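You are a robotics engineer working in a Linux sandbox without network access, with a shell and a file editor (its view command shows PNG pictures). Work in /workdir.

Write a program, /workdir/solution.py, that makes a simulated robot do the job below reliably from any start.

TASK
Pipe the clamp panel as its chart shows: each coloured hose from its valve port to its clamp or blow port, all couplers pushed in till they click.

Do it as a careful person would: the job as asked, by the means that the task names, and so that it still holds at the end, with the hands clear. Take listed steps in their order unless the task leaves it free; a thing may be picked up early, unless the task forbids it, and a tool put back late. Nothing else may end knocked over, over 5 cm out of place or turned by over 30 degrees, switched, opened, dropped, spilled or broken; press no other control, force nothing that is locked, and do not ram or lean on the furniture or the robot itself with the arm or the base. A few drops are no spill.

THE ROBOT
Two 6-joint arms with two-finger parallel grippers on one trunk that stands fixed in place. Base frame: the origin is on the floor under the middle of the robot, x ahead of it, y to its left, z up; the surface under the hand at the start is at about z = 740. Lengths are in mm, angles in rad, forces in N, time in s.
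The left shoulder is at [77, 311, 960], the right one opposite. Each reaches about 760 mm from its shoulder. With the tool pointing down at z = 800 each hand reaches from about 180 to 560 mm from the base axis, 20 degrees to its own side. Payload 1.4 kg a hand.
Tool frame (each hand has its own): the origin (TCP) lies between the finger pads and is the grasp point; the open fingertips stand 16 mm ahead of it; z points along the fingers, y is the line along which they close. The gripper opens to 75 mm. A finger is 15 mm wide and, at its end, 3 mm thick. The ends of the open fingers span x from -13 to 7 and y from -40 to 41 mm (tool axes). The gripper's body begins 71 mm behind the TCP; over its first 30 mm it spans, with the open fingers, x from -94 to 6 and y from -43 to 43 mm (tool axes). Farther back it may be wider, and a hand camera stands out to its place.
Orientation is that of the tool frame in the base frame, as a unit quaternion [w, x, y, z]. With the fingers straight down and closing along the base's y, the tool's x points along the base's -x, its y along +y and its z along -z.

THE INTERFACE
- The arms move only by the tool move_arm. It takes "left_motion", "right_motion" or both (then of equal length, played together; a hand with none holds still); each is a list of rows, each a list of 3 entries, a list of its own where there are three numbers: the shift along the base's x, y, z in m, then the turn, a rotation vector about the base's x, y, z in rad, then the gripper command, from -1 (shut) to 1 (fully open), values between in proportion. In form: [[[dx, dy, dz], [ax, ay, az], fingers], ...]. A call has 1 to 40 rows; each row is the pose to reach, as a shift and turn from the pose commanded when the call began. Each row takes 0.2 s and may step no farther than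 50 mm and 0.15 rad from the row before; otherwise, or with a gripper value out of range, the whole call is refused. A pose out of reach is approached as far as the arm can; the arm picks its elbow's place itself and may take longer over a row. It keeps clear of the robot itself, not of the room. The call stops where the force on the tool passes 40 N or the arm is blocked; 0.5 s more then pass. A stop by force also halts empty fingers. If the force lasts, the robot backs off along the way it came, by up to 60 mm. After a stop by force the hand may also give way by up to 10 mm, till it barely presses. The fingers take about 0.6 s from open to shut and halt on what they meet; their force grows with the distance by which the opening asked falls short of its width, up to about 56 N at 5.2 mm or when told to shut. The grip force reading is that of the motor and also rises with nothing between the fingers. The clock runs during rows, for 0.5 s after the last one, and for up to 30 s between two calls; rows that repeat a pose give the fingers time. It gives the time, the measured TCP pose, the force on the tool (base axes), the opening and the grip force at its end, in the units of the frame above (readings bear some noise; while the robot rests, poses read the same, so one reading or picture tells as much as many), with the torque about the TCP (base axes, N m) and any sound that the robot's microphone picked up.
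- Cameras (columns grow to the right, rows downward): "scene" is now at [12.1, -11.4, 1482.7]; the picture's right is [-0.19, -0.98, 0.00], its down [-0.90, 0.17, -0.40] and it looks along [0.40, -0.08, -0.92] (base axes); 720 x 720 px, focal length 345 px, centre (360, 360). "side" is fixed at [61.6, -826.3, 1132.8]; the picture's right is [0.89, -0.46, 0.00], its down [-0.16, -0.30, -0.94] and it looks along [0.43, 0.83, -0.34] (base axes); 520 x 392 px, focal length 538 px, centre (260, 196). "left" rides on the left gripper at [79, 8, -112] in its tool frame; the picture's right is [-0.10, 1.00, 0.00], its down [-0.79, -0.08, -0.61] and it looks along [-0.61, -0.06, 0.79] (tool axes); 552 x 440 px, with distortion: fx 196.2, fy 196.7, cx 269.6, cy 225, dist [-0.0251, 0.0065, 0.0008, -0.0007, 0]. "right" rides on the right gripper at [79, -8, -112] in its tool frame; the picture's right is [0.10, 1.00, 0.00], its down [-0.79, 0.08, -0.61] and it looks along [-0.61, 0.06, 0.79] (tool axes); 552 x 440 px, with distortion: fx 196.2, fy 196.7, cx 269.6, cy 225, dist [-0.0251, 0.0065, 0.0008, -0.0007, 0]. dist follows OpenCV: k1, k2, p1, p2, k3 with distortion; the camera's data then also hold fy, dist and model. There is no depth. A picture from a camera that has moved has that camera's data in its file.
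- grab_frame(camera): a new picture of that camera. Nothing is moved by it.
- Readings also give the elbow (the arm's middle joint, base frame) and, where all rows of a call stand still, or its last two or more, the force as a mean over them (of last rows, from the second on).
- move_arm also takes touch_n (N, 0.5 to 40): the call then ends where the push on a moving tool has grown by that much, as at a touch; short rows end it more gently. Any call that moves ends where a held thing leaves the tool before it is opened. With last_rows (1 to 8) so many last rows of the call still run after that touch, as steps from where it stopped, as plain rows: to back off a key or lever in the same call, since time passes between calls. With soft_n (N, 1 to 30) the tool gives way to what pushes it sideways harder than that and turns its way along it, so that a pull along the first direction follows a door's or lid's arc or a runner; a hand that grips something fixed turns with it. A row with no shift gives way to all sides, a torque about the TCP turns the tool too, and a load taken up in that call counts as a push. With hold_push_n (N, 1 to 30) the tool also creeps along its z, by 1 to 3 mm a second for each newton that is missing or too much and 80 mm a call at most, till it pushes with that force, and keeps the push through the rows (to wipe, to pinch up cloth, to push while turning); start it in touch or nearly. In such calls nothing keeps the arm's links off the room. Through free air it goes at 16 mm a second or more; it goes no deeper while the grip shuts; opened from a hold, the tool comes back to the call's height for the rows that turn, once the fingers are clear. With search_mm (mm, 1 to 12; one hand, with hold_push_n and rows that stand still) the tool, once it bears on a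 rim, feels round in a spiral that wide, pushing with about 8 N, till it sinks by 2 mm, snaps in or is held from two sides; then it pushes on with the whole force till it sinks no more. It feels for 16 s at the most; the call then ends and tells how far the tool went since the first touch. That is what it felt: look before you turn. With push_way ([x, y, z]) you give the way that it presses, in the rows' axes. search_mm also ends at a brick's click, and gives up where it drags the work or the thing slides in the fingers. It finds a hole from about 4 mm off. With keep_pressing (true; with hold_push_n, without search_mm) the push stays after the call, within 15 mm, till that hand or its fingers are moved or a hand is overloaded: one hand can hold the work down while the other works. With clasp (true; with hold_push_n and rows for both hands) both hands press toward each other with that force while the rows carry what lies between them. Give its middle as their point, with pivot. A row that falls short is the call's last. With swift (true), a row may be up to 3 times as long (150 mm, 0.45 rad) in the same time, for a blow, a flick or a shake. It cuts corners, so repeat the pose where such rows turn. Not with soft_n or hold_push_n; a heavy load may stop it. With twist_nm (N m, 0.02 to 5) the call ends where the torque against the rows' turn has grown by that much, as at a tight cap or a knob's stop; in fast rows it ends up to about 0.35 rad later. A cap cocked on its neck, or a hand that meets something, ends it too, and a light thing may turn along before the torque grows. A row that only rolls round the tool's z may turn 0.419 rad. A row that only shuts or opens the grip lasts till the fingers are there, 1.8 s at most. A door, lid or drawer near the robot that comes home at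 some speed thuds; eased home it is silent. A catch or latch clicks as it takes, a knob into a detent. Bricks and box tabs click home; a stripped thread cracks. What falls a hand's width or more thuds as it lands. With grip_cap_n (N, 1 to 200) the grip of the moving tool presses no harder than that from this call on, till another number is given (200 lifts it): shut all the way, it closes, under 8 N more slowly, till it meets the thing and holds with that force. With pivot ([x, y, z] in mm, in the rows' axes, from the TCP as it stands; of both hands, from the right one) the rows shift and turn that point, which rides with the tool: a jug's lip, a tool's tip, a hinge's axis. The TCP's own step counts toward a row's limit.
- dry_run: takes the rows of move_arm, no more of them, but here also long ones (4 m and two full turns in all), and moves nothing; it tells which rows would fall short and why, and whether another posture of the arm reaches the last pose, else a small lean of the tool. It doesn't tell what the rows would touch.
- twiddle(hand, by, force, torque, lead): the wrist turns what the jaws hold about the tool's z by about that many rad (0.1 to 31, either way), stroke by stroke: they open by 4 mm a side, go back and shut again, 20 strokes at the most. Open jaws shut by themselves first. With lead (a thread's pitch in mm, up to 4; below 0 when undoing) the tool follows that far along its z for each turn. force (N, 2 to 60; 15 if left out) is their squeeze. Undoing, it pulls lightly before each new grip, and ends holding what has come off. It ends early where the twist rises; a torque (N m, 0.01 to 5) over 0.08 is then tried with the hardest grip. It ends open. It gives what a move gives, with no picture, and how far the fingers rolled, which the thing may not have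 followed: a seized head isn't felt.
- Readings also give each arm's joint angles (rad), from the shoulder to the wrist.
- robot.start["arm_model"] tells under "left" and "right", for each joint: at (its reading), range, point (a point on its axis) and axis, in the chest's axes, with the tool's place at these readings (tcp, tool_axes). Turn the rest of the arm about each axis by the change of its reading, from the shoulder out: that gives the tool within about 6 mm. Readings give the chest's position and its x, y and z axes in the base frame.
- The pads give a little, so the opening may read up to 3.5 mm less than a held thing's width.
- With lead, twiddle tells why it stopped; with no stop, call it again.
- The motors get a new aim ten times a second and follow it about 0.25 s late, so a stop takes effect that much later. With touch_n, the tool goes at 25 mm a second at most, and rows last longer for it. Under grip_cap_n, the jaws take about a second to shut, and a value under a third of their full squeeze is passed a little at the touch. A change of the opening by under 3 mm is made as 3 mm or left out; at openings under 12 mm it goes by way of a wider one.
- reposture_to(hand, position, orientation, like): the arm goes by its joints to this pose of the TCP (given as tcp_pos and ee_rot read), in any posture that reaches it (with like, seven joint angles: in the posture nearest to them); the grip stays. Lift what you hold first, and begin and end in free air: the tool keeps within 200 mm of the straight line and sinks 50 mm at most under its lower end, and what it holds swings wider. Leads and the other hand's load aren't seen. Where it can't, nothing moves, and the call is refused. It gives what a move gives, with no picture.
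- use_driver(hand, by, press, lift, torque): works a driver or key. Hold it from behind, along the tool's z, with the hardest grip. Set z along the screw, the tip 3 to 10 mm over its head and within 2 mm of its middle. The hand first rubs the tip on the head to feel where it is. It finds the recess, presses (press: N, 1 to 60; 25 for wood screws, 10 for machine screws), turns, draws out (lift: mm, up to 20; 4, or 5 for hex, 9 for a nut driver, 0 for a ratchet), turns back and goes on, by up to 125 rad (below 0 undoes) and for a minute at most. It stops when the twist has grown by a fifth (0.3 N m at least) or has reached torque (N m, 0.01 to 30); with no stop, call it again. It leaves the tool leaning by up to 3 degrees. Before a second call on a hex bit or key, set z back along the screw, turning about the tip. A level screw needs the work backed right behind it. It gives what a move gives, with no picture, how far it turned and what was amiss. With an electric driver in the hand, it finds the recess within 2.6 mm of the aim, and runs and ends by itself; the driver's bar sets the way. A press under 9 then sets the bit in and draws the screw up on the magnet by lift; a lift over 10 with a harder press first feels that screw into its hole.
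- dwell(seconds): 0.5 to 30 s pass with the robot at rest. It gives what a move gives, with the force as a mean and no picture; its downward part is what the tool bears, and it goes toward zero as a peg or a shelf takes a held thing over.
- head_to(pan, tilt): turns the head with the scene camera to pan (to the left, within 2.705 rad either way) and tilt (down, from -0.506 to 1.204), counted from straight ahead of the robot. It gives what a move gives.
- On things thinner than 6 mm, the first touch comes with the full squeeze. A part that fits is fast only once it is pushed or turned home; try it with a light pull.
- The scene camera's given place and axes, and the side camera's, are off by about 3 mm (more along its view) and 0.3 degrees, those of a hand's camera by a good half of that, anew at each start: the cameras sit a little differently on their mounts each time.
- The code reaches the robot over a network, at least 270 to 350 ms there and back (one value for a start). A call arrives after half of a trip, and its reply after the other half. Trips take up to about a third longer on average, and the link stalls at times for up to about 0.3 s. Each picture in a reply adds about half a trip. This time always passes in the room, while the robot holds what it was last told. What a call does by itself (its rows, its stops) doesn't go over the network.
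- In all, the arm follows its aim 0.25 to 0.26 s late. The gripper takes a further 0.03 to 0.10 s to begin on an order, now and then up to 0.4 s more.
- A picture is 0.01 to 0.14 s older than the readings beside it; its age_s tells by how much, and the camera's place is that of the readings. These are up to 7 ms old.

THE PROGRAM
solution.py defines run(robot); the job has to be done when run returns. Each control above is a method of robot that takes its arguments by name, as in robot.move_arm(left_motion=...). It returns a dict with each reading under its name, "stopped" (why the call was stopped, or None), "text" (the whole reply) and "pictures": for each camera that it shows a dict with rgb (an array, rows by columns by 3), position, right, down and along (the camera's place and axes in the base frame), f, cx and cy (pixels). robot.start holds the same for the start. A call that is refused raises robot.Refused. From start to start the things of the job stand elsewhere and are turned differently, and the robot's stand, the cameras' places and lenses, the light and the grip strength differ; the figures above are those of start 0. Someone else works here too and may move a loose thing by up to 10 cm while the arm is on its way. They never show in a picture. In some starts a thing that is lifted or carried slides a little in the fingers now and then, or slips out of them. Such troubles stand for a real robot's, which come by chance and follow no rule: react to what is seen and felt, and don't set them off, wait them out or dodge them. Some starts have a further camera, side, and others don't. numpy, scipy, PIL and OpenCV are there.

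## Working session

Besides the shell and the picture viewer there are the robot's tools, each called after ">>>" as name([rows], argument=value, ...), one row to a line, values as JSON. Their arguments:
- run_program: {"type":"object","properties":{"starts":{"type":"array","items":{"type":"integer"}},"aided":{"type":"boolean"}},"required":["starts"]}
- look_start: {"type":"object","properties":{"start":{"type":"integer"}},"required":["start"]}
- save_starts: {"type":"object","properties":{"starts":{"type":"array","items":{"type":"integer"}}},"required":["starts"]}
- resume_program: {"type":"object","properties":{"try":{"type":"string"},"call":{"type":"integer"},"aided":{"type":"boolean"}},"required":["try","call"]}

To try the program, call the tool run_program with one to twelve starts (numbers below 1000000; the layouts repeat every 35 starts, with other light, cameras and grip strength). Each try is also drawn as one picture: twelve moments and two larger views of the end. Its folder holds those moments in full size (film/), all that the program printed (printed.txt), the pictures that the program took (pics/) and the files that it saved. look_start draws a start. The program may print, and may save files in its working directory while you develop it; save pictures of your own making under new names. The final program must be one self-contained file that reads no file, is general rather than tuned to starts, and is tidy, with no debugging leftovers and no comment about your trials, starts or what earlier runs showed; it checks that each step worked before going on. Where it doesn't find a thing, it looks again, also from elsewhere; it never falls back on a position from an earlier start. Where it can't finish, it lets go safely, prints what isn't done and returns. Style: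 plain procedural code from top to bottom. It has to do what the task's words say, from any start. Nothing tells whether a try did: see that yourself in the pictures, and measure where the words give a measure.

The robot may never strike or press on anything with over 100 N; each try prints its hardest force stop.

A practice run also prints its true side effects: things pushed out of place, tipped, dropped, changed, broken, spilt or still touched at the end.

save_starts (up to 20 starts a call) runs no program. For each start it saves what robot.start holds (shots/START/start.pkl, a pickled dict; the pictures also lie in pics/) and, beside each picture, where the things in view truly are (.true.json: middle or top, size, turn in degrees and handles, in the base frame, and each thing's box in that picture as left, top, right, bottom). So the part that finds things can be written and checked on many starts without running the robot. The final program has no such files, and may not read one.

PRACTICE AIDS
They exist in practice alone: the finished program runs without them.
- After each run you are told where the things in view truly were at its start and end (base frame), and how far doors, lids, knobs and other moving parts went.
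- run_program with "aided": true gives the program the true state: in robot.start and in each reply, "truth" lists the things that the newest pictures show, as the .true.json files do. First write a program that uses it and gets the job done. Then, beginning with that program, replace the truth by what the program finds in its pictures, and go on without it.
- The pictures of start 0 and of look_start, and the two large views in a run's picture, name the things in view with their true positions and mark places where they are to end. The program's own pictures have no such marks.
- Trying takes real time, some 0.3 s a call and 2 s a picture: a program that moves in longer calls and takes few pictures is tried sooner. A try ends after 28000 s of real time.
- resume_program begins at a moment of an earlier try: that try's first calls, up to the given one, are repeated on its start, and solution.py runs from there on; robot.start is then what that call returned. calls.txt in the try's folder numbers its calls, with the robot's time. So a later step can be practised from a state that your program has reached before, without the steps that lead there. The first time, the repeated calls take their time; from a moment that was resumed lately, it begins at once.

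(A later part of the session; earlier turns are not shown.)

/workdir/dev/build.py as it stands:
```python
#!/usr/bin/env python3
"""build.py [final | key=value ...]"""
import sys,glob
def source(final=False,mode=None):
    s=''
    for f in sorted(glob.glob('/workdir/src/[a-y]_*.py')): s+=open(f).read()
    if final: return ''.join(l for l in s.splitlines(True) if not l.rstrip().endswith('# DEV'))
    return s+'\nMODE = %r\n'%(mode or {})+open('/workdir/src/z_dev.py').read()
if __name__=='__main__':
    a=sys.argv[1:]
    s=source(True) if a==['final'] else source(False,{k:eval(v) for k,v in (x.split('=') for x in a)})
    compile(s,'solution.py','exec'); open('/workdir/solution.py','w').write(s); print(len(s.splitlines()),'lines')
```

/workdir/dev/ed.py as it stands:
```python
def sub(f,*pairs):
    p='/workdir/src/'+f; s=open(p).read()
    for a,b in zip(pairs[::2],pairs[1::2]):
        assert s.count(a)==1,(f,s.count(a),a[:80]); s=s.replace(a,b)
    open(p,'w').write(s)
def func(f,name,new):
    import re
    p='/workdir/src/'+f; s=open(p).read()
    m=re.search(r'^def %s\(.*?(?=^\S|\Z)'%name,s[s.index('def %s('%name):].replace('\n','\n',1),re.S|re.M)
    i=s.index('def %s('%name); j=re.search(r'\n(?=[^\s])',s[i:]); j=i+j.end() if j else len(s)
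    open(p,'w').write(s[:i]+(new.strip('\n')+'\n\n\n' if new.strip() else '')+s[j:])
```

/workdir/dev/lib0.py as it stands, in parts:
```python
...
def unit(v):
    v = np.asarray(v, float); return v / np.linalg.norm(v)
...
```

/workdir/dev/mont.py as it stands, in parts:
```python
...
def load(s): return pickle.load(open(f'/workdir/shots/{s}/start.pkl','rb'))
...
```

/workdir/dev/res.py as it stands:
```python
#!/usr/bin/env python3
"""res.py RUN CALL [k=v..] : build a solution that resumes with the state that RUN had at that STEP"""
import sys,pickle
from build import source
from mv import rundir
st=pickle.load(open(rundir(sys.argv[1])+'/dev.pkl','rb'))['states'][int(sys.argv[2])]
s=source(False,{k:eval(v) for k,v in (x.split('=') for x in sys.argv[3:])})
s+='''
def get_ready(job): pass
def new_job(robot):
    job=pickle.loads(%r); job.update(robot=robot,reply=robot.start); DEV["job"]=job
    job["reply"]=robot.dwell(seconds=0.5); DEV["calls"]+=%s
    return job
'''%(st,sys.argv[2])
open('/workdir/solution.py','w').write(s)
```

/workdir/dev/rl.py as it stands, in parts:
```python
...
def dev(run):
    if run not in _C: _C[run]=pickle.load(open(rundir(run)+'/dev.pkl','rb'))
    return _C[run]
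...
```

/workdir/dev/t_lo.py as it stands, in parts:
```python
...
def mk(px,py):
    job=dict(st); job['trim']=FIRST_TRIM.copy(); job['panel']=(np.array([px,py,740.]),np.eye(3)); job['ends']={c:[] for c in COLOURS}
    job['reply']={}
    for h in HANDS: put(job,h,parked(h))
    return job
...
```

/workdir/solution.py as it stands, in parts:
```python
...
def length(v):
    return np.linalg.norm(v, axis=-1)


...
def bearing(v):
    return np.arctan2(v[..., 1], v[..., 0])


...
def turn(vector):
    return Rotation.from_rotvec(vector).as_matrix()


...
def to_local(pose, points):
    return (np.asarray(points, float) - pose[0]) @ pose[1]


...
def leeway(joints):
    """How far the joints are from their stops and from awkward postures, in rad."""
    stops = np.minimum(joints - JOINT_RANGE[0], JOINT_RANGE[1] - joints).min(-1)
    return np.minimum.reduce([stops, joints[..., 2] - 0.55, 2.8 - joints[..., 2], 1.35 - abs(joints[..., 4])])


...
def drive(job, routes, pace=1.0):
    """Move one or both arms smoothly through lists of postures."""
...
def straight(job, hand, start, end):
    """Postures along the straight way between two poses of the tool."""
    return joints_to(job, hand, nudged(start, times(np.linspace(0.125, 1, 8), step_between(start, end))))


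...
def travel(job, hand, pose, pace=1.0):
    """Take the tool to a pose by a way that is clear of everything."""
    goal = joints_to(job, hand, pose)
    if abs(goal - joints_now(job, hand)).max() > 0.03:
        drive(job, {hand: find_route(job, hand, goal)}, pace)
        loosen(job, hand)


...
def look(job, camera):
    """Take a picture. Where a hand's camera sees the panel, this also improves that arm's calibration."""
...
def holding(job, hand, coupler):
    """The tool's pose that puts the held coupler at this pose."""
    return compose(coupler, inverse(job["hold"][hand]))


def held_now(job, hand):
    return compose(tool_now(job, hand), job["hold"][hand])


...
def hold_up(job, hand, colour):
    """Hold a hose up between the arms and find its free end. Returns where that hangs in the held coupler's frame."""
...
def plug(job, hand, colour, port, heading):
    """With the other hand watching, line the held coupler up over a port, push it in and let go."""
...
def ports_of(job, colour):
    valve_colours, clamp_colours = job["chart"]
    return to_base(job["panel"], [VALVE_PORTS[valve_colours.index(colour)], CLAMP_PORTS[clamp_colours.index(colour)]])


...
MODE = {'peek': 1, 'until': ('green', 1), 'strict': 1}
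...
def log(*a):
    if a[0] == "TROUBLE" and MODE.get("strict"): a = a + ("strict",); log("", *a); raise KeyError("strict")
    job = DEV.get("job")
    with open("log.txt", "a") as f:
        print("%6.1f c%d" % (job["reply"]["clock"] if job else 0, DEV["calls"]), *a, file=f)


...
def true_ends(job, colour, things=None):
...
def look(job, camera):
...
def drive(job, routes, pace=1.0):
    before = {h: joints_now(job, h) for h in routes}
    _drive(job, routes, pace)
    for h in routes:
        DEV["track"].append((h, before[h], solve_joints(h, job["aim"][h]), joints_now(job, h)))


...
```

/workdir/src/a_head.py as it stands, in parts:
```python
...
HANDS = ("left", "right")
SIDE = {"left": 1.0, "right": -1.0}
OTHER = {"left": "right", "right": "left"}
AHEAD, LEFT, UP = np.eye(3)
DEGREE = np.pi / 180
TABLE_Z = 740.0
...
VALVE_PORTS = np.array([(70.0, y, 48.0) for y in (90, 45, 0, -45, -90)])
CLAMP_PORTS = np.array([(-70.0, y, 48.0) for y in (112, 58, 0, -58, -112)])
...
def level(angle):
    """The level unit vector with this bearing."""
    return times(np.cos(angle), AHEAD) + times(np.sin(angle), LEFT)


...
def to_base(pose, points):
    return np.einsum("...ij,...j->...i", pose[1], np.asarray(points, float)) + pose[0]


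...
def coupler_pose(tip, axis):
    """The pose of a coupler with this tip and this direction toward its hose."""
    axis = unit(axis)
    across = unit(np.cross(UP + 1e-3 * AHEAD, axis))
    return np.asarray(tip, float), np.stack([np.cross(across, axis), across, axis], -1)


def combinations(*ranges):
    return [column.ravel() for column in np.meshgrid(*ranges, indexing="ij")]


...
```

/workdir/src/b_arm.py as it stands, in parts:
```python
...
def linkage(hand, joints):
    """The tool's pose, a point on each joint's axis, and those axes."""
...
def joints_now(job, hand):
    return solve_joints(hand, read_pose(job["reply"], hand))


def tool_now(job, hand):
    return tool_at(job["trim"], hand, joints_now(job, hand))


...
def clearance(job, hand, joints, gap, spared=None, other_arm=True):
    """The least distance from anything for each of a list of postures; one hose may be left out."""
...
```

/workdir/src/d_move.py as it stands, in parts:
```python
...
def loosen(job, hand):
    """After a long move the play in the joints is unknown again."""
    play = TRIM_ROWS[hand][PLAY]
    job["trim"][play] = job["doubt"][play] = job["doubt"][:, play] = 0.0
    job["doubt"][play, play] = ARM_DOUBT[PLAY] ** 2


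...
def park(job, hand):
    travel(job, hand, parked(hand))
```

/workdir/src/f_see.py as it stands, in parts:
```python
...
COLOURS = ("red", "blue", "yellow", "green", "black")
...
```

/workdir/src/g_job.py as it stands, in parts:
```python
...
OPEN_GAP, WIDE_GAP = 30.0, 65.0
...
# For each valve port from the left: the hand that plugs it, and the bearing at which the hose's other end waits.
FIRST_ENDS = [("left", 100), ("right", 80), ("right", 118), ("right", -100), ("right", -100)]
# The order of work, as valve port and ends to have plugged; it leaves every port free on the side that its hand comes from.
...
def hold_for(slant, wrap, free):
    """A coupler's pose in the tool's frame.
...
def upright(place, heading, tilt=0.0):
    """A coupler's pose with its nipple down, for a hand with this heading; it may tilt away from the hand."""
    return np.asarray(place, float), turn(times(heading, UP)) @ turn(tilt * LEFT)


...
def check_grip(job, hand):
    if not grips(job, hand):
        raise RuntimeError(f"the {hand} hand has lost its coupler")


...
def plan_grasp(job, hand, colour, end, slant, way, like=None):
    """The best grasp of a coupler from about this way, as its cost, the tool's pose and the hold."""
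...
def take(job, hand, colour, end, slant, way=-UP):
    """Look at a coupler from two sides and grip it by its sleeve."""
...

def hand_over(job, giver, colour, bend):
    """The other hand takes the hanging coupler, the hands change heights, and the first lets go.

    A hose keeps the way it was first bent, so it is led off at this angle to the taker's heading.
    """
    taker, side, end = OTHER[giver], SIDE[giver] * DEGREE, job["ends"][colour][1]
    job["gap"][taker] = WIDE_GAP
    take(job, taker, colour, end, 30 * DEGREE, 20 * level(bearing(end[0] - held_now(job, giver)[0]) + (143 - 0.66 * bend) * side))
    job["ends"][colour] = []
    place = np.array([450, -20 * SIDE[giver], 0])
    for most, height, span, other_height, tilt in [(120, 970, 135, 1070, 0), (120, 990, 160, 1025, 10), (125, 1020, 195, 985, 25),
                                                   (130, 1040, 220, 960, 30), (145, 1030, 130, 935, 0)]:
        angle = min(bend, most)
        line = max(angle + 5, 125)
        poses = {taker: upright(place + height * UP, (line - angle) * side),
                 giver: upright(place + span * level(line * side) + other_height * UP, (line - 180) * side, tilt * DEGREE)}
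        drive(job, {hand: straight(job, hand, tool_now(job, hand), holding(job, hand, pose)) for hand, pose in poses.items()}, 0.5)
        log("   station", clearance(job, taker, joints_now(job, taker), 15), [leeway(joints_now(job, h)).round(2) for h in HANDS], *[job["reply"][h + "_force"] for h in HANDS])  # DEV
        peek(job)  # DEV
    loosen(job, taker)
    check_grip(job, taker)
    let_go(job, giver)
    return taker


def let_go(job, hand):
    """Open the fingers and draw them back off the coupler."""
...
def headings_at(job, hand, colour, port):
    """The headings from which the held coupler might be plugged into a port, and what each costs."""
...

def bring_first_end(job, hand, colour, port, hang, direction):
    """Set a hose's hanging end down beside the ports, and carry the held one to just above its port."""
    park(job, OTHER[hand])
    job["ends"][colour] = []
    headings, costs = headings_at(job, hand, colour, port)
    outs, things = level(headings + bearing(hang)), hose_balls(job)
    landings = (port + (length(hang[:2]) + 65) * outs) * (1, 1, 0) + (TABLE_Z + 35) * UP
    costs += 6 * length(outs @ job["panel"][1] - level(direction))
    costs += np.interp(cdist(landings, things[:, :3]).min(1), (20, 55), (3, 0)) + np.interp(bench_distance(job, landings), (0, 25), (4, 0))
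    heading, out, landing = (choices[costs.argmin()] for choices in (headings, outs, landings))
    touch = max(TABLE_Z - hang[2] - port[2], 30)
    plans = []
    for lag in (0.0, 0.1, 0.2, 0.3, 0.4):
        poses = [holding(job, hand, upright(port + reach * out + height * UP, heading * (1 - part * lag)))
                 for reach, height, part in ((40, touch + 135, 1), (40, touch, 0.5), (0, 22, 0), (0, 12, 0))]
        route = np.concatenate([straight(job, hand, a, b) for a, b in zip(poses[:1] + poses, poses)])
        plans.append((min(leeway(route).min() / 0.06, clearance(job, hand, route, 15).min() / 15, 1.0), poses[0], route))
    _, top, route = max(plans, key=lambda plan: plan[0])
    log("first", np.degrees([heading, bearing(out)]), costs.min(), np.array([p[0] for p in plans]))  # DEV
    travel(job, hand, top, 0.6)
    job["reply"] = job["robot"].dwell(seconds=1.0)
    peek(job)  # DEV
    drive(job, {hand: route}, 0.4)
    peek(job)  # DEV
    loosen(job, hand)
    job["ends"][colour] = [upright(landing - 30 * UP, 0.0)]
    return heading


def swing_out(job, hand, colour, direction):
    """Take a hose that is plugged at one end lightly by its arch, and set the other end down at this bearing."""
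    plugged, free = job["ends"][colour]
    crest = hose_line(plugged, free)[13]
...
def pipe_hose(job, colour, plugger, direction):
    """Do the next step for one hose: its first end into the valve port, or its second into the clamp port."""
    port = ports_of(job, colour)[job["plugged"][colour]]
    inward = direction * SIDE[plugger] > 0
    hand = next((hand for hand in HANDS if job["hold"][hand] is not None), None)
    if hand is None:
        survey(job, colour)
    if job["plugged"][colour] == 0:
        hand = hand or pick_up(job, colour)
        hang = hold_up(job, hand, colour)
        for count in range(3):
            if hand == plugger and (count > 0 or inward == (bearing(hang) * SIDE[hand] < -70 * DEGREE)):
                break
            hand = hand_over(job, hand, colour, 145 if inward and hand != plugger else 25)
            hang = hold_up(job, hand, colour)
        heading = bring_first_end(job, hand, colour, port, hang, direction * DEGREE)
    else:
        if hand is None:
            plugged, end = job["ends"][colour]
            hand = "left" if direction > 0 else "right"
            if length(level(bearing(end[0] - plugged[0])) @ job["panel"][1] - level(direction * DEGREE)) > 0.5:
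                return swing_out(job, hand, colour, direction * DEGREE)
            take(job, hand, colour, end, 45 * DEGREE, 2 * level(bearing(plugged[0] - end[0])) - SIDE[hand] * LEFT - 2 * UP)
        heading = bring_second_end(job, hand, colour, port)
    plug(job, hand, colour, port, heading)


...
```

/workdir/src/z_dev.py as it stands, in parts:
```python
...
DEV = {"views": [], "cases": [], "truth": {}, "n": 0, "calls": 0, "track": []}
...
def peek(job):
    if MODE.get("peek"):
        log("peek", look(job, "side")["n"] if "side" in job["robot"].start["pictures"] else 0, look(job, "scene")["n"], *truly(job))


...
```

View /workdir/view/a.png

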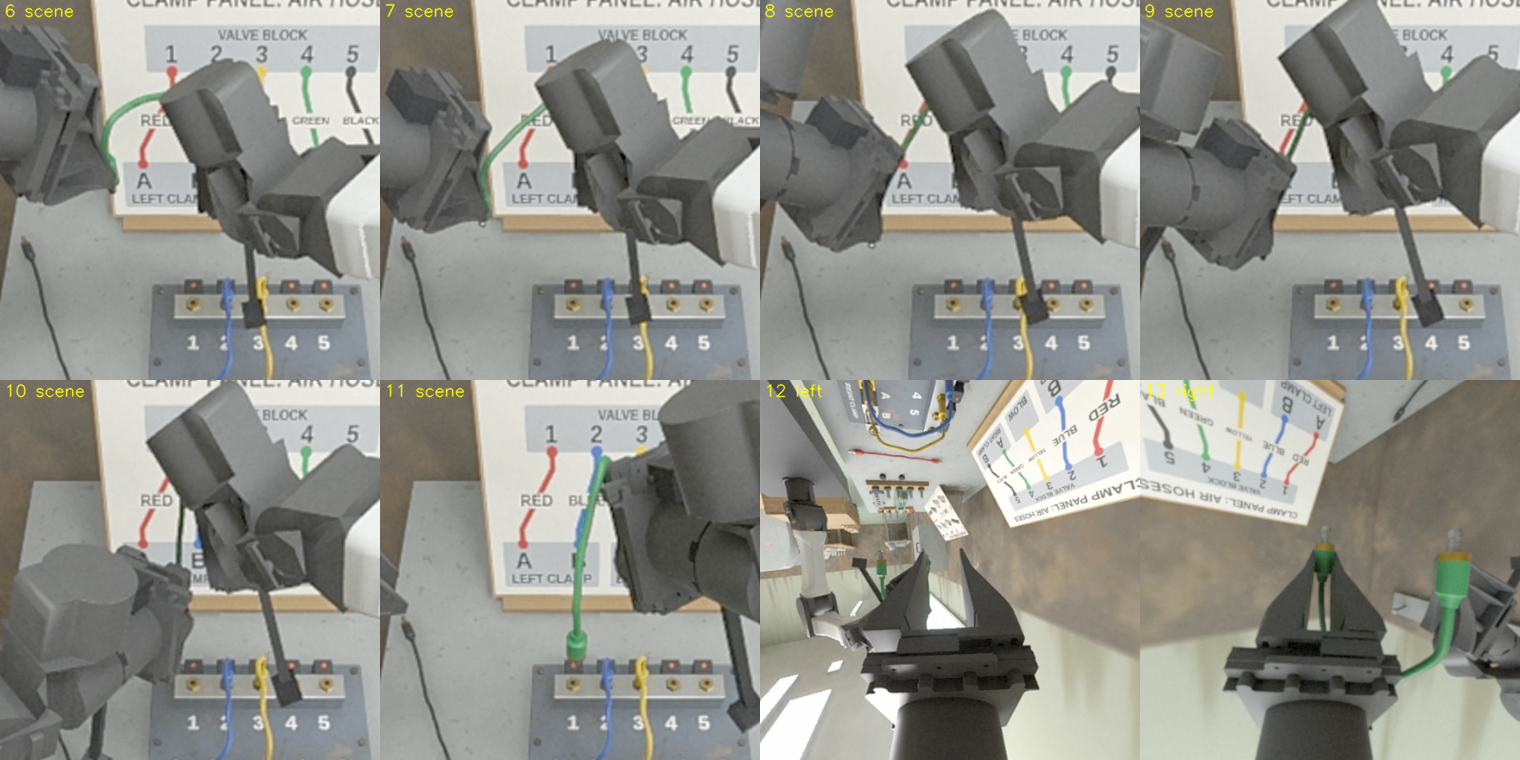

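```bash
cd /workdir/dev; python3 - <<'E'
from rl import *
for r in ('36','35.65'):
  T=dev(r)['track']
  for k,(a,b) in enumerate(zip(T,T[1:])):
    if a[0]!=b[0] and all(linkage(t[0],t[2])[0][0][2]>950 and abs(linkage(t[0],t[2])[0][0][1])<200 and linkage(t[0],t[1])[0][0][2]>950 and abs(linkage(t[0],t[1])[0][0][1])<200 for t in (a,b)):
        print(r,k,*[(t[0][0],linkage(t[0],t[2])[0][0].round(),(linkage(t[0],t[3])[0][0]-linkage(t[0],t[2])[0][0]).round()) for t in (a,b)])
E
cat > t_hd.py <<'E'
from t_lo import *
for px,py in((350,-60),(300,90),(350,90)):
  for k,hand,done in((1,'left',(2,)),(3,'right',(2,1)),(4,'right',(1,2,3)),(0,'left',(1,2,3,4))):
    job=mk(px,py); job['plugged']=dict.fromkeys(COLOURS,0)
    for d in done: job['ends'][COLOURS[d]]=[upright(to_base(job['panel'],P[d])-13*UP,0) for P in (VALVE_PORTS,CLAMP_PORTS)]
    for slant in (30,40,45,50):
        job['hold']={h:hold_for(slant*DEGREE,11.8,17) for h in HANDS}
        h,c=headings_at(job,hand,COLOURS[k],to_base(job['panel'],VALVE_PORTS[k]))
        print(px,py,COLOURS[k],slant,np.interp(-SIDE[hand]*np.arange(-10,121,10)*DEGREE,h,c).round().astype(int))
E
python3 t_hd.py
```

```text
36 15 ('r', array([ 441.,  -20., 1002.]), array([1., 0., 0.])) ('l', array([ 357.,   99., 1111.]), array([-1.,  1., -2.]))
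36 16 ('l', array([ 357.,   99., 1111.]), array([-1.,  1., -2.])) ('r', array([ 439.,  -17., 1017.]), array([ 0., -0., -1.]))
36 17 ('r', array([ 439.,  -17., 1017.]), array([ 0., -0., -1.])) ('l', array([ 347.,  114., 1066.]), array([ 0.,  0., -0.]))
36 18 ('l', array([ 347.,  114., 1066.]), array([ 0.,  0., -0.])) ('r', array([ 439.,  -15., 1037.]), array([-4.,  2., -4.]))
36 19 ('r', array([ 439.,  -15., 1037.]), array([-4.,  2., -4.])) ('l', array([ 334.,  132., 1028.]), array([ 6., -5.,  3.]))
36 20 ('l', array([ 334.,  132., 1028.]), array([ 6., -5.,  3.])) ('r', array([ 439.,  -15., 1052.]), array([ -8.,   4., -10.]))
36 21 ('r', array([ 439.,  -15., 1052.]), array([ -8.,   4., -10.])) ('l', array([ 323.,  148., 1010.]), array([ 15., -13.,   4.]))
36 22 ('l', array([ 323.,  148., 1010.]), array([ 15., -13.,   4.])) ('r', array([ 439.,  -15., 1062.]), array([-5.,  1., -7.]))
36 23 ('r', array([ 439.,  -15., 1062.]), array([-5.,  1., -7.])) ('l', array([357.,  98., 986.]), array([ 5., -2.,  6.]))
36 25 ('l', array([ 339.,  131., 1047.]), array([ 1.,  0., -1.])) ('r', array([ 339.,  -28., 1112.]), array([ 1., -2., -2.]))
36 26 ('r', array([ 339.,  -28., 1112.]), array([ 1., -2., -2.])) ('l', array([ 321.,  171., 1106.]), array([ 0.,  0., -1.]))
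35.65 29 ('r', array([450., -29., 998.]), array([ 0., -0., -0.])) ('l', array([ 359.,   92., 1118.]), array([-0.,  1., -1.]))
35.65 30 ('l', array([ 359.,   92., 1118.]), array([-0.,  1., -1.])) ('r', array([ 450.,  -29., 1014.]), array([ 0., -1., -1.]))
35.65 31 ('r', array([ 450.,  -29., 1014.]), array([ 0., -1., -1.])) ('l', array([ 350.,  107., 1073.]), array([-1., -0., -0.]))
35.65 32 ('l', array([ 350.,  107., 1073.]), array([-1., -0., -0.])) ('r', array([ 450.,  -29., 1034.]), array([ 1., -1., -1.]))
35.65 33 ('r', array([ 450.,  -29., 1034.]), array([ 1., -1., -1.])) ('l', array([ 338.,  125., 1034.]), array([ 0., -0.,  0.]))
35.65 34 ('l', array([ 338.,  125., 1034.]), array([ 0., -0.,  0.])) ('r', array([ 450.,  -29., 1049.]), array([ 0., -2., -1.]))
35.65 35 ('r', array([ 450.,  -29., 1049.]), array([ 0., -2., -1.])) ('l', array([ 327.,  141., 1015.]), array([ 2., -3.,  0.]))
35.65 36 ('l', array([ 327.,  141., 1015.]), array([ 2., -3.,  0.])) ('r', array([ 450.,  -29., 1058.]), array([ 1., -1., -2.]))
35.65 37 ('r', array([ 450.,  -29., 1058.]), array([ 1., -1., -2.])) ('l', array([361.,  91., 994.]), array([-1.,  1., -1.]))
35.65 39 ('l', array([ 336.,  129., 1049.]), array([ 1., -0.,  0.])) ('r', array([ 347.,  -37., 1107.]), array([-1., -2., -3.]))
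35.65 40 ('r', array([ 347.,  -37., 1107.]), array([-1., -2., -3.])) ('l', array([ 325.,  165., 1111.]), array([1., 0., 0.]))
35.65 140 ('r', array([447., -27., 998.]), array([0., 0., 1.])) ('l', array([ 359.,   92., 1119.]), array([-0., -1., -0.]))
35.65 141 ('l', array([ 359.,   92., 1119.]), array([-0., -1., -0.])) ('r', array([ 445.,  -26., 1014.]), array([-1.,  0., -1.]))
35.65 142 ('r', array([ 445.,  -26., 1014.]), array([-1.,  0., -1.])) ('l', array([ 350.,  107., 1073.]), array([ 1., -0., -0.]))
35.65 143 ('l', array([ 350.,  107., 1073.]), array([ 1., -0., -0.])) ('r', array([ 445.,  -25., 1035.]), array([-3.,  1., -4.]))
35.65 144 ('r', array([ 445.,  -25., 1035.]), array([-3.,  1., -4.])) ('l', array([ 338.,  125., 1034.]), array([ 4., -4.,  2.]))
35.65 145 ('l', array([ 338.,  125., 1034.]), array([ 4., -4.,  2.])) ('r', array([ 445.,  -25., 1050.]), array([-7.,  3., -9.]))
35.65 146 ('r', array([ 445.,  -25., 1050.]), array([-7.,  3., -9.])) ('l', array([ 327.,  140., 1015.]), array([ 12., -11.,   4.]))
35.65 147 ('l', array([ 327.,  140., 1015.]), array([ 12., -11.,   4.])) ('r', array([ 445.,  -25., 1060.]), array([-4., -0., -6.]))
35.65 148 ('r', array([ 445.,  -25., 1060.]), array([-4., -0., -6.])) ('l', array([361.,  91., 994.]), array([ 3., -1.,  4.]))
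35.65 150 ('l', array([ 339.,  127., 1052.]), array([ 1.,  0., -1.])) ('r', array([ 347.,  -37., 1108.]), array([ 0., -2., -1.]))
35.65 151 ('r', array([ 347.,  -37., 1108.]), array([ 0., -2., -1.])) ('l', array([ 325.,  166., 1112.]), array([ 1.,  0., -0.]))
35.65 216 ('r', array([447., -27., 998.]), array([1., 1., 0.])) ('l', array([ 359.,   92., 1118.]), array([-0.,  1., -1.]))
35.65 217 ('l', array([ 359.,   92., 1118.]), array([-0.,  1., -1.])) ('r', array([ 445.,  -26., 1014.]), array([ 0., -0., -1.]))
35.65 218 ('r', array([ 445.,  -26., 1014.]), array([ 0., -0., -1.])) ('l', array([ 350.,  107., 1073.]), array([ 1., -1.,  0.]))
35.65 219 ('l', array([ 350.,  107., 1073.]), array([ 1., -1.,  0.])) ('r', array([ 444.,  -25., 1035.]), array([-4.,  1., -5.]))
35.65 220 ('r', array([ 444.,  -25., 1035.]), array([-4.,  1., -5.])) ('l', array([ 338.,  125., 1034.]), array([ 8., -6.,  4.]))
35.65 221 ('l', array([ 338.,  125., 1034.]), array([ 8., -6.,  4.])) ('r', array([ 444.,  -25., 1050.]), array([-7.,  4., -9.]))
35.65 222 ('r', array([ 444.,  -25., 1050.]), array([-7.,  4., -9.])) ('l', array([ 327.,  141., 1015.]), array([ 12., -12.,   4.]))
35.65 223 ('l', array([ 327.,  141., 1015.]), array([ 12., -12.,   4.])) ('r', array([ 444.,  -25., 1060.]), array([-3.,  1., -5.]))
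35.65 224 ('r', array([ 444.,  -25., 1060.]), array([-3.,  1., -5.])) ('l', array([361.,  91., 994.]), array([ 4., -2.,  4.]))
35.65 226 ('l', array([ 338.,  128., 1050.]), array([ 1., -0., -0.])) ('r', array([ 347.,  -37., 1108.]), array([ 0., -1., -2.]))
35.65 227 ('r', array([ 347.,  -37., 1108.]), array([ 0., -1., -2.])) ('l', array([ 325.,  166., 1112.]), array([ 0.,  0., -1.]))
35.65 326 ('l', array([ 437.,   13., 1020.]), array([ 2., -1.,  1.])) ('r', array([ 368., -103., 1098.]), array([ -1., -11.,  -1.]))
35.65 327 ('r', array([ 368., -103., 1098.]), array([ -1., -11.,  -1.])) ('l', array([ 434.,    9., 1035.]), array([ 1., -1., -0.]))
35.65 328 ('l', array([ 434.,    9., 1035.]), array([ 1., -1., -0.])) ('r', array([ 356., -119., 1056.]), array([ -1., -10.,   1.]))
35.65 329 ('r', array([ 356., -119., 1056.]), array([ -1., -10.,   1.])) ('l', array([ 433.,    8., 1054.]), array([-3., -3., -4.]))
35.65 330 ('l', array([ 433.,    8., 1054.]), array([-3., -3., -4.])) ('r', array([ 341., -140., 1023.]), array([ 6., -5.,  2.]))
35.65 331 ('r', array([ 341., -140., 1023.]), array([ 6., -5.,  2.])) ('l', array([ 433.,    8., 1069.]), array([ -7.,  -6., -10.]))
35.65 332 ('l', array([ 433.,    8., 1069.]), array([ -7.,  -6., -10.])) ('r', array([ 330., -156., 1008.]), array([13.,  2.,  3.]))
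35.65 333 ('r', array([ 330., -156., 1008.]), array([13.,  2.,  3.])) ('l', array([ 432.,    8., 1079.]), array([-3., -2., -6.]))
35.65 334 ('l', array([ 432.,    8., 1079.]), array([-3., -2., -6.])) ('r', array([ 367., -103.,  973.]), array([ 3., -8.,  5.]))
35.65 336 ('r', array([ 343., -147., 1033.]), array([  0., -10.,  -1.])) ('l', array([ 333.,   22., 1130.]), array([ 2.,  0., -2.]))
35.65 337 ('l', array([ 333.,   22., 1130.]), array([ 2.,  0., -2.])) ('r', array([ 332., -172., 1097.]), array([ -0., -11.,   1.]))
350 -60 blue 30 [36 19  0  2  3  0  0  0  0  0  0  0  0  1]
350 -60 blue 40 [32 15  0  0  0  0  0  0  0  0  0  0  0  0]
350 -60 blue 45 [40 17  0  0  0  0  0  0  0  0  0  0  0  0]
350 -60 blue 50 [40 17  0  0  0  0  0  0  0  0  0  0  0  0]
350 -60 green 30 [36 21  3  5  6  1  1  0  0  0  0  0 11 58]
350 -60 green 40 [32 16  1  0  0  0  0  0  0  0  0  0  1 23]
350 -60 green 45 [40 17  0  0  0  0  0  0  0  0  0  0  0  8]
350 -60 green 50 [40 17  0  0  0  0  0  0  0  0  0  0  0  1]
350 -60 black 30 [38 42 11 16 12  2  1  0  0  0  0  3 51 60]
350 -60 black 40 [32 34  6  2  1  0  0  0  0  0  0  0  7 52]
350 -60 black 45 [36 34  3  0  0  0  0  0  0  0  0  0  1 35]
350 -60 black 50 [40 33  3  0  0  0  0  0  0  0  0  0  1 18]
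350 -60 red 30 [36 37  2  0  0  0  0  0  0  0  0  0  0 11]
350 -60 red 40 [31 31  2  0  0  0  0  0  0  0  0  0  0  1]
350 -60 red 45 [36 34  3  0  0  0  0  0  0  0  0  0  0  0]
350 -60 red 50 [40 33  3  0  0  0  0  0  0  0  0  0  0  0]
300 90 blue 30 [46 53 69 55 56 43 25  3  0  0  0  1 37 60]
300 90 blue 40 [48 49 45 24 20 11  2  1  0  0  0  0  2 39]
300 90 blue 45 [48 44 34 11  8  4  1  0  0  0  0  0  1 20]
300 90 blue 50 [46 23  8  6  5  1  0  0  0  0  0  0  0  7]
300 90 green 30 [42 42 35  7  5  1  0  0  0  0  0  0  0  0]
300 90 green 40 [47 48 42 12  3  1  0  0  0  0  0  0  0  0]
300 90 green 45 [46 42 30  6  2  0  0  0  0  0  0  0  0  0]
300 90 green 50 [44 21  6  3  0  0  0  0  0  0  0  0  0  0]
300 90 black 30 [42 43 36  8  3  3  1  0  0  0  0  0  0  1]
300 90 black 40 [48 48 43 13  5  2  0  0  0  0  0  0  0  0]
300 90 black 45 [42 44 31  7  3  0  0  0  0  0  0  0  0  0]
300 90 black 50 [44 38  8  3  1  0  0  0  0  0  0  0  0  0]
300 90 red 30 [60 86 96 71 64 49 24  1  0  0  0 29 60 60]
300 90 red 40 [49 58 67 43 34 20  2  1  0  0  0  1 31 60]
300 90 red 45 [45 46 37 19 14  5  1  0  0  0  0  0 12 53]
300 90 red 50 [45 39  9  6  6  2  0  0  0  0  0  0  2 36]
350 90 blue 30 [37 22  5 11 11  2  1  0  0  0  0  1 38 60]
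350 90 blue 40 [33 17  3  2  1  0  0  0  0  0  0  0  2 43]
350 90 blue 45 [40 17  0  0  0  0  0  0  0  0  0  0  1 25]
350 90 blue 50 [40 17  0  0  0  0  0  0  0  0  0  0  0 10]
350 90 green 30 [36 19  0  2  3  0  0  0  0  0  0  0  0  1]
350 90 green 40 [32 15  0  0  0  0  0  0  0  0  0  0  0  0]
350 90 green 45 [40 17  0  0  0  0  0  0  0  0  0  0  0  0]
350 90 green 50 [40 17  0  0  0  0  0  0  0  0  0  0  0  0]
350 90 black 30 [36 37  2  0  0  0  0  0  0  0  0  0  0  1]
350 90 black 40 [31 31  2  0  0  0  0  0  0  0  0  0  0  0]
350 90 black 45 [36 34  3  0  0  0  0  0  0  0  0  0  0  0]
350 90 black 50 [40 33  3  0  0  0  0  0  0  0  0  0  0  0]
350 90 red 30 [40 46 25 26 18  3  1  0  0  0  0 23 60 60]
350 90 red 40 [33 35  7  3  1  1  0  0  0  0  0  1 30 60]
350 90 red 45 [36 35  5  1  0  0  0  0  0  0  0  0 12 53]
350 90 red 50 [40 33  3  0  0  0  0  0  0  0  0  0  2 38]
```

```bash
cd /workdir/dev; python3 - <<'E'
import pickle,numpy as np
P=pickle.load(open('panels.pkl','rb'))
print(type(P)); 
it=P.items() if isinstance(P,dict) else enumerate(P)
print([(k,tuple(np.round(np.array(v[0][:2])/10).astype(int)*10)) for k,v in it].__repr__().replace('np.int64',''))
E
cat > t_pk.py <<'E'
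from t_lo import *
for px,py in((350,-60),(300,-60),(300,90),(350,90)):
  for k,hand,done in((3,'right',(2,1)),(4,'right',(1,2,3)),(0,'left',(1,2,3,4))):
    job=mk(px,py); job['plugged']=dict.fromkeys(COLOURS,0); job['gap']=dict.fromkeys(HANDS,30.)
    for d in done: job['ends'][COLOURS[d]]=[upright(to_base(job['panel'],P[d])-13*UP,0) for P in (VALVE_PORTS,CLAMP_PORTS)]
    port=to_base(job['panel'],VALVE_PORTS[k]); s=SIDE[hand]; out=[]
    for rise in (0,30,60):
      row=[]
      for b in (30,40,50,60,70,80,90):
        o=level(s*b*DEGREE); ax=-o*np.cos(rise*DEGREE)+UP*np.sin(rise*DEGREE)
        end=coupler_pose(np.r_[port[:2],747]+190*o,ax)
        c,g,h=plan_grasp(job,hand,COLOURS[k],end,45*DEGREE,-2*o-s*LEFT-2*UP)
        row.append('%3.0f/%2.0f'%(c,np.degrees(np.arcsin(-h[1][2,2]))) if c<99 else '   -  ')
      out.append(' '.join(row))
    print(px,py,COLOURS[k][:3],' | '.join(out))
E
python3 t_pk.py
```

```text
<class 'dict'>
[(0, ((360), (-60))), (1, ((350), (-20))), (2, ((350), (-10))), (3, ((350), (-10))), (4, ((350), (-60))), (5, ((350), (-10))), (6, ((350), (-60))), (7, ((350), (-10))), (8, ((350), (90))), (9, ((350), (-10))), (10, ((350), (40))), (11, ((350), (-50))), (12, ((350), (0))), (13, ((350), (-10))), (14, ((350), (-60))), (15, ((350), (-10))), (16, ((350), (40))), (17, ((360), (40))), (18, ((360), (-60))), (19, ((350), (0))), (20, ((350), (-10))), (21, ((350), (-10))), (22, ((360), (-10))), (23, ((350), (40))), (24, ((350), (-10))), (25, ((350), (40))), (26, ((350), (-10))), (27, ((360), (-10))), (28, ((340), (0))), (29, ((350), (0))), (30, ((300), (-60))), (31, ((300), (40))), (32, ((350), (-60))), (33, ((350), (-50))), (34, ((350), (0)))]
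350 -60 gre    -      -     6/20   5/15   5/15   5/15   4/20 |  -1/45  -3/45  -4/45  -4/45  -4/45  -4/45  -5/45 |   4/45  -3/45  -4/45  -4/45  -5/45  -5/45  -5/45
350 -60 bla    -      -     5/30   3/30   3/35   2/35   2/35 |  -1/45  -2/45  -3/45  -4/45  -4/45  -4/45  -4/45 |   4/45  -3/45  -3/45  -4/45  -4/45  -5/45  -5/45
350 -60 red    -     4/30   3/30   3/30   2/35   2/35   1/35 |  -1/45  -4/45  -4/45  -4/45  -4/45  -5/45  -5/45 |   4/45  -4/45  -4/45  -5/45  -5/45  -5/45  -5/45
300 -60 gre    -      -     6/20   5/15   5/15   5/15   4/20 |  -1/45  -3/45  -4/45  -4/45  -4/45  -4/45  -5/45 |   4/45  -3/45  -4/45  -4/45  -5/45  -5/45  -5/45
300 -60 bla    -      -     5/30   3/30   3/35   2/35   2/35 |  -1/45  -2/45  -3/45  -4/45  -4/45  -4/45  -4/45 |   4/45  -3/45  -3/45  -4/45  -4/45  -5/45  -5/45
300 -60 red    -     4/30   3/30   3/30   2/35   2/35   1/35 |  -1/45  -4/45  -4/45  -4/45  -4/45  -5/45  -5/45 |   4/45  -4/45  -4/45  -5/45  -5/45  -5/45  -5/45
300 90 gre    -     5/20   5/20   5/15   5/15   4/15   4/20 |  -1/45  -4/45  -4/45  -4/45  -5/45  -5/45  -5/45 |   4/45  -4/45  -5/45  -5/45  -5/45  -5/45  -5/45
300 90 bla    -     3/30   3/30   3/30   2/35   1/35   1/35 |  -1/45  -4/45  -4/45  -4/45  -4/45  -5/45  -5/45 |   4/45  -4/45  -4/45  -5/45  -5/45  -5/45  -5/45
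300 90 red    -      -      -     4/30   3/35   2/35   2/35 |  -0/45  -2/45  -3/45  -4/45  -4/45  -4/45  -4/45 |   5/45  -2/45  -3/45  -4/45  -4/45  -4/45  -5/45
350 90 gre    -     5/20   5/20   5/15   5/15   5/15   4/20 |  -1/45  -4/45  -4/45  -4/45  -4/45  -5/45  -5/45 |   4/45  -4/45  -4/45  -5/45  -5/45  -5/45  -5/45
350 90 bla    -     4/30   3/30   3/30   2/35   2/35   2/30 |  -1/45  -4/45  -4/45  -4/45  -4/45  -5/45  -5/45 |   4/45  -4/45  -4/45  -5/45  -5/45  -5/45  -5/45
350 90 red    -      -      -     4/30   3/35   2/35   2/35 |  -0/45  -2/45  -3/45  -3/45  -4/45  -4/45  -4/45 |   4/45  -3/45  -3/45  -4/45  -4/45  -5/45  -5/45
```

```bash
cd /workdir/dev; cat > x_roll.py <<'E'

def az_true(job, hand, colour):
    look(job, "scene")
    me = held_now(job, hand); ends = true_ends(job, colour)
    far = max(ends, key=lambda e: length(e[0] - me[0])); h = to_local(me, far[0])
    return h.round(), round(np.degrees(bearing(h))), len(ends)

def _run(robot):
    job = new_job(robot); hand, colour = "left", "green"
    job["ends"][colour] = []
    heading = -35 * DEGREE
    base = upright((430, 30, 1080), heading)
    travel(job, hand, holding(job, hand, base), 0.6)
    job["reply"] = robot.dwell(seconds=2.0)
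    log("start", *az_true(job, hand, colour))
    for tilt, az in MODE["plan"]:
        tilted = (base[0], turn(tilt * DEGREE * level(heading + (az + 90) * DEGREE)) @ base[1])
        way = straight(job, hand, holding(job, hand, base), holding(job, hand, tilted))
        if leeway(way).min() < 0.02:
            log("no", tilt, az, leeway(way)); continue
        drive(job, {hand: way}, 0.5)
        a = az_true(job, hand, colour)
        drive(job, {hand: straight(job, hand, holding(job, hand, tilted), holding(job, hand, base))}, 0.5)
        b = az_true(job, hand, colour)
        job["reply"] = robot.dwell(seconds=4.0)
        log("tilt", tilt, az, *a, "back", *b, *az_true(job, hand, colour))
E
python3 res.py 36 209 'plan=[(30,-90),(50,-90),(70,-90),(50,-130),(70,-130),(50,-160),(70,-160),(90,-150),(70,-40),(70,20),(70,90),(70,140),(90,140)]'; cat x_roll.py >> ../solution.py
```

```text
(no output)
```

>>> resume_program(try="036_start41", call=209, aided=true)

```text
start 41: the program ran to its end; ended at 608 s after 46 calls; force stops 0; side effects: air hose green b is still touched; picture: runs/039_start41/film.png
truly, at the start (base frame, mm): red air hose middle [354.0, -354.0, 745.0]; red coupler middle [494.0, -362.0, 748.0], turned -95.0 degrees; red coupler middle [215.0, -337.0, 748.0], turned -95.0 degrees; blue air hose middle [373.0, 140.0, 745.0]; blue coupler middle [513.0, 133.0, 748.0], turned -91.0 degrees; blue coupler middle [233.0, 138.0, 748.0], turned -91.0 degrees; yellow air hose middle [361.0, -274.0, 745.0]; yellow coupler middle [501.0, -277.0, 748.0], turned -93.0 degrees; yellow coupler middle [222.0, -262.0, 748.0], turned -93.0 degrees; green air hose middle [451.0, 246.0, 748.0]; green coupler middle [583.0, 199.0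, 748.0], turned -105.0 degrees; green coupler middle [320.0, 297.0, 748.0], turned -116.0 degrees; black air hose middle [407.0, 230.0, 745.0]; black coupler middle [538.0, 280.0, 748.0], turned -65.0 degrees; black coupler middle [276.0, 180.0, 748.0], turned -72.0 degrees; black knurled nut middle [370.0, -505.0, 748.0], turned -90.0 degrees
truly, at the end (base frame, mm): red air hose middle [354.0, -354.0, 745.0]; red coupler middle [494.0, -362.0, 748.0], turned -95.0 degrees; red coupler middle [215.0, -337.0, 748.0], turned -95.0 degrees; blue air hose middle [346.0, -12.0, 861.0]; blue coupler middle [420.0, -15.0, 794.0], turned -139.0 degrees; blue coupler middle [280.0, -2.0, 794.0], turned 137.0 degrees; yellow air hose middle [348.0, -57.0, 863.0]; yellow coupler middle [280.0, -60.0, 794.0], turned 4.0 degrees; yellow coupler middle [420.0, -60.0, 795.0], turned 22.0 degrees; green air hose middle [471.0, -5.0, 1095.0]; green coupler middle [507.0, -40.0, 974.0], turned -158.0 degrees; green coupler middle [423.0, 33.0, 1099.0], turned -95.0 degrees; black air hose middle [407.0, 230.0, 745.0]; black coupler middle [538.0, 280.0, 748.0], turned -65.0 degrees; black coupler middle [276.0, 180.0, 748.0], turned -72.0 degrees; black knurled nut middle [290.0, -505.0, 748.0], turned -90.0 degrees
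plugged {'red': 0, 'blue': 2, 'yellow': 2, 'green': 0, 'black': 0} clock 607.5
```

```bash
cd /workdir; dev/lq 39 400 | cut -c1-190
```

```text
c213 start [129. 27. -109] 12 2
c219 tilt 30 -90 [122. -127. -67] -46 2 back [128. 18. -111] 8 2 [127. 22. -112] 10 2
c225 tilt 50 -90 [100. -190. -7] -62 2 back [129. 11. -112] 5 2 [127. 18. -113] 8 2
c231 tilt 70 -90 [86. -215. 61] -68 2 back [127. 14. -114] 6 2 [125. 18. -114] 8 2
c237 tilt 50 -130 [1. -197. -22] -90 2 back [124. -0. -117] 0 2 [123. 3. -117] 1 2
c243 tilt 70 -130 [-43. -218. 59] -101 2 back [123. -7. -118] -3 2 [123. -7. -118] -3 2
c249 tilt 50 -160 [-51. -158. -58] -108 2 back [116. -21. -123] -10 2 [116. -21. -123] -10 2
c249 no 70 -160 [1. 0.8 0.6 0.4 0.3 0.2 -0.1 -0.4]
c249 no 90 -150 [1. 0.7 0.5 0.3 0.2 -0.2 -0.6 -0.9]
c249 no 70 -40 [0.8 0.5 0.3 -0.3 -0.3 -0.3 -0.4 -0.5]
c249 no 70 20 [0.7 0.4 0. -0.3 -0.3 -0.4 -0.5 -0.6]
c255 tilt 70 90 [90. 219. 35] 68 2 back [116. -12. -123] -6 2 [116. -12. -123] -6 2
c255 no 70 140 [1. 0.9 0.7 0.5 0.4 0.3 0.2 -0.1]
c255 no 90 140 [1. 0.8 0.5 0.4 0.2 -0. -0.4 -0.8]
```

```bash
cd /workdir/dev; PYTHONPATH=. python3 - <<'E'
from ed import *
func('g_job.py','hand_over','''
def hand_over(job, giver, colour, bend):
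    """The other hand takes the hanging coupler, the hands change heights, and the first lets go.

    A hose keeps the way it was first bent, so it is led off at this angle to the taker's heading.
    """
    taker, side, end = OTHER[giver], SIDE[giver] * DEGREE, job["ends"][colour][1]
    job["gap"][taker] = WIDE_GAP
    take(job, taker, colour, end, 30 * DEGREE, 20 * level(bearing(end[0] - held_now(job, giver)[0]) + (180 - max(bend, 54)) * side))
    log("   az0", np.degrees(bearing(to_local(held_now(job, taker), held_now(job, giver)[0]))))  # DEV
    job["ends"][colour] = []
    place = np.array([450, -20 * SIDE[giver], 0])
    for height, span, other_height, tilt in [(970, 135, 1070, 0), (985, 160, 1025, 10), (1005, 190, 990, 30), (1020, 205, 975, 40), (1030, 135, 935, 0)]:
        poses = {taker: upright(place + height * UP, (125 - bend) * side),
                 giver: upright(place + span * level(125 * side) + other_height * UP, -55 * side, tilt * DEGREE)}
        drive(job, {hand: straight(job, hand, tool_now(job, hand), holding(job, hand, pose)) for hand, pose in poses.items()}, 0.5)
        log("   station", clearance(job, taker, joints_now(job, taker), 15), *[(held_now(job, h)[0] - poses[h][0]).round() for h in HANDS])  # DEV
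        peek(job)  # DEV
    loosen(job, taker)
    check_grip(job, taker)
    let_go(job, giver)
    return taker
''')
func('g_job.py','bring_first_end','''
def bring_first_end(job, hand, colour, port, hang, direction):
    """Set a hose's hanging end down at this bearing from a port, and carry the held one to just above that port."""
    park(job, OTHER[hand])
    job["ends"][colour] = []
    headings, costs = headings_at(job, hand, colour, port)
    wanted, radius = job["panel"][1] @ level(direction), length(hang[:2])
    outs = level(headings + bearing(hang))
    heading, out = (choices[(costs + 6 * length(outs - wanted)).argmin()] for choices in (headings, outs))
    touch = max(TABLE_Z - hang[2] - port[2], 30)
    plans = []
    for lead, lag in zip(*combinations((1.0, 0.75, 0.5, 0.25, 0.0), (0.0, 0.1, 0.2, 0.3, 0.4))):
        landing = (radius + 40) * unit(out + lead * (wanted - out))
        aside = landing - radius * level(heading * (1 - lag / 2) + bearing(hang))
        poses = [holding(job, hand, upright(port + reach * aside + height * UP, heading * (1 - part * lag)))
                 for reach, height, part in ((1, touch + 135, 1), (1, touch, 0.5), (0.8, 16, 0.3), (0, 16, 0), (0, 12, 0))]
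        route = np.concatenate([straight(job, hand, a, b) for a, b in zip(poses[:1] + poses, poses)])
        worth = min(leeway(route).min() / 0.06, clearance(job, hand, route, 15).min() / 10, 1.0) + 0.1 * lead - 0.05 * lag
        plans.append((worth, poses[0], route, landing, lead, lag))
    worth, top, route, landing, lead, lag = max(plans, key=lambda plan: plan[0])
    log("first", np.degrees([heading, bearing(out), bearing(landing)]), costs.min(), worth, lead, lag)  # DEV
    travel(job, hand, top, 0.6)
    job["reply"] = job["robot"].dwell(seconds=1.0)
    peek(job)  # DEV
    drive(job, {hand: route[:24]}, 0.3)
    peek(job)  # DEV
    drive(job, {hand: route[24:]}, 0.3)
    peek(job)  # DEV
    loosen(job, hand)
    job["ends"][colour] = [upright(np.r_[(port + landing)[:2], TABLE_Z], 0.0)]
    return heading
''')
sub('g_job.py','145 if inward and','MODE.get("bend", 85) if inward and','("right", -100), ("right", -100)]','("right", -115), ("right", -115)]','("left", 100)','("left", 115)')
E
python3 res.py 36 209 peek=1 'until=("green",1)' strict=1
```

```text
(no output)
```

>>> resume_program(try="036_start41", call=209, aided=true)

```text
start 41: the program ran to its end; ended at 603 s after 58 calls; force stops 0; side effects: none; picture: runs/040_start41/film.png
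truly, at the start (base frame, mm): red air hose middle [354.0, -354.0, 745.0]; red coupler middle [494.0, -362.0, 748.0], turned -95.0 degrees; red coupler middle [215.0, -337.0, 748.0], turned -95.0 degrees; blue air hose middle [373.0, 140.0, 745.0]; blue coupler middle [513.0, 133.0, 748.0], turned -91.0 degrees; blue coupler middle [233.0, 138.0, 748.0], turned -91.0 degrees; yellow air hose middle [361.0, -274.0, 745.0]; yellow coupler middle [501.0, -277.0, 748.0], turned -93.0 degrees; yellow coupler middle [222.0, -262.0, 748.0], turned -93.0 degrees; green air hose middle [451.0, 246.0, 748.0]; green coupler middle [583.0, 199.0, 748.0], turned -105.0 degrees; green coupler middle [320.0, 297.0, 748.0], turned -116.0 degrees; black air hose middle [407.0, 230.0, 745.0]; black coupler middle [538.0, 280.0, 748.0], turned -65.0 degrees; black coupler middle [276.0, 180.0, 748.0], turned -72.0 degrees; black knurled nut middle [370.0, -505.0, 748.0], turned -90.0 degrees
truly, at the end (base frame, mm): red air hose middle [354.0, -354.0, 745.0]; red coupler middle [494.0, -362.0, 748.0], turned -95.0 degrees; red coupler middle [215.0, -337.0, 748.0], turned -95.0 degrees; blue air hose middle [346.0, -12.0, 861.0]; blue coupler middle [420.0, -15.0, 794.0], turned -139.0 degrees; blue coupler middle [280.0, -2.0, 794.0], turned 138.0 degrees; yellow air hose middle [348.0, -57.0, 863.0]; yellow coupler middle [280.0, -60.0, 794.0], turned 4.0 degrees; yellow coupler middle [420.0, -60.0, 795.0], turned 22.0 degrees; green air hose middle [352.0, -139.0, 834.0]; green coupler middle [420.0, -105.0, 794.0], turned -93.0 degrees; green coupler middle [304.0, -210.0, 758.0], turned -38.0 degrees; black air hose middle [407.0, 230.0, 745.0]; black coupler middle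 [538.0, 280.0, 748.0], turned -65.0 degrees; black coupler middle [276.0, 180.0, 748.0], turned -72.0 degrees; black knurled nut middle [290.0, -505.0, 748.0], turned -90.0 degrees
direction)
    ~~~~~~~~~^^^^^^^^^^^^^^^^^^^^^^^^^^^^^^^^^
  File "solution.py", line 1688, in pipe_hose
    peek(job); raise KeyError("until")
               ^^^^^^^^^^^^^^^^^^^^^^^
KeyError: 'until'

plugged {'red': 0, 'blue': 2, 'yellow': 2, 'green': 1, 'black': 0} clock 602.2
```

```bash
cd /workdir; dev/lq 40 400 | grep "STEP\|peek\|first\|hanging\|TROUBLE\|hold_up\|station\|grip\|text\|az0" | cut -c1-190
```

```text
c210 STEP green 0 [182 223 236] [-2 0 10] [50 261 338] [-0 -0 10]
c210 hold_up left green
c216 hanging green [122 23 -93] [51 82 100] [72 -1 10] [0 109 0]
c224 grip 14.8 55.7 [-0.9 0.9 31.2] [23.4 0. 21.6] [0.3 0.9 0. ]
c224 az0 88.56399290198392
c225 station [58] [-1. 1. -2] [1. 1. 0]
c226 peek 0 6 [95 45 231] [-0 -0 10] [14 151 329] [0 0 10]
c227 station [58] [-0. 0. 0] [-0. -1. -2]
c228 peek 0 7 [94 43 244] [0 0 10] [1 173 286] [1 -2 10]
c229 station [58] [1. -1. -0] [-1. -1. -3]
c230 peek 0 8 [94 43 263] [0 0 10] [-13 197 250] [3 -4 9]
c231 station [58] [4. -4. 0] [-2. -1. -4]
c232 peek 0 9 [91 45 277] [0 0 10] [-20 206 235] [4 -5 8]
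c233 station [58] [2. -1. 2] [-1. -2. -4]
c234 peek 0 10 [92 44 287] [0 0 10] [17 150 198] [0 0 10]
c236 hold_up right green
c242 hanging green [16 105 -75] [70 120 126]
c243 first [102. -175.9 -115.1] 0.0 1.09 1.0 0.2
c246 peek 0 14 [112 -185 228] [0 0 10] [29 -139 126] [-2 1 10]
c248 peek 0 15 [104 -158 65] [0 0 10] [-39 -171 0] [-0 2 10]
c250 peek 0 16 [71 -48 60] [0 0 10] [-39 -157 4] [-1 5 9]
c266 STEP green 1 [70 -45 34] [0 -0 10] [-42 -159 0] [-2 4 9]
c267 peek 0 21 [70 -45 34] [0 -0 10] [-42 -159 0] [-2 4 9]
```

```bash
cd /workdir/dev; cat > x_set.py <<'E'

def az_true(job, hand, colour):
    look(job, "scene")
    me = held_now(job, hand); ends = true_ends(job, colour)
    far = max(ends, key=lambda e: length(e[0] - me[0])); h = to_local(me, far[0])
    return h.round(), round(np.degrees(bearing(h))), (far[1][:, 2] @ me[1] * 10).round()

def _run(robot):
    job = new_job(robot); giver, taker, colour = "left", "right", "green"; side = DEGREE
    DEV["colour"] = colour
    place = np.array([450, -20, 0])
    for az, line, span, drop, gh in MODE["plan"]:
        poses = {taker: upright(place + 1060 * UP, (line - az) * side), giver: upright(place + span * level(line * side) + (1060 - drop) * UP, gh * side)}
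        drive(job, {hand: straight(job, hand, tool_now(job, hand), holding(job, hand, pose)) for hand, pose in poses.items()}, 0.5)
        log("   station", clearance(job, taker, joints_now(job, taker), 15), clearance(job, giver, joints_now(job, giver), 15), *[(held_now(job, h)[0] - poses[h][0]).round() for h in HANDS])
    look(job, "right")
    let_go(job, giver)
    job["reply"] = robot.dwell(seconds=3.0)
    log("result", *az_true(job, taker, colour)); look(job, "right")
    hang = hold_up(job, taker, colour)
    port = ports_of(job, colour)[0]
    heading = bring_first_end(job, taker, colour, port, hang, -110 * DEGREE)
    if MODE.get("plug"):
        plug(job, taker, colour, port, heading); peek(job)
E
python3 res.py 40 234 peek=1 'plan=[(85,125,130,125,-55),(115,135,130,130,-55),(150,150,130,130,-55)]'; cat x_set.py >> ../solution.py
```

```text
(no output)
```

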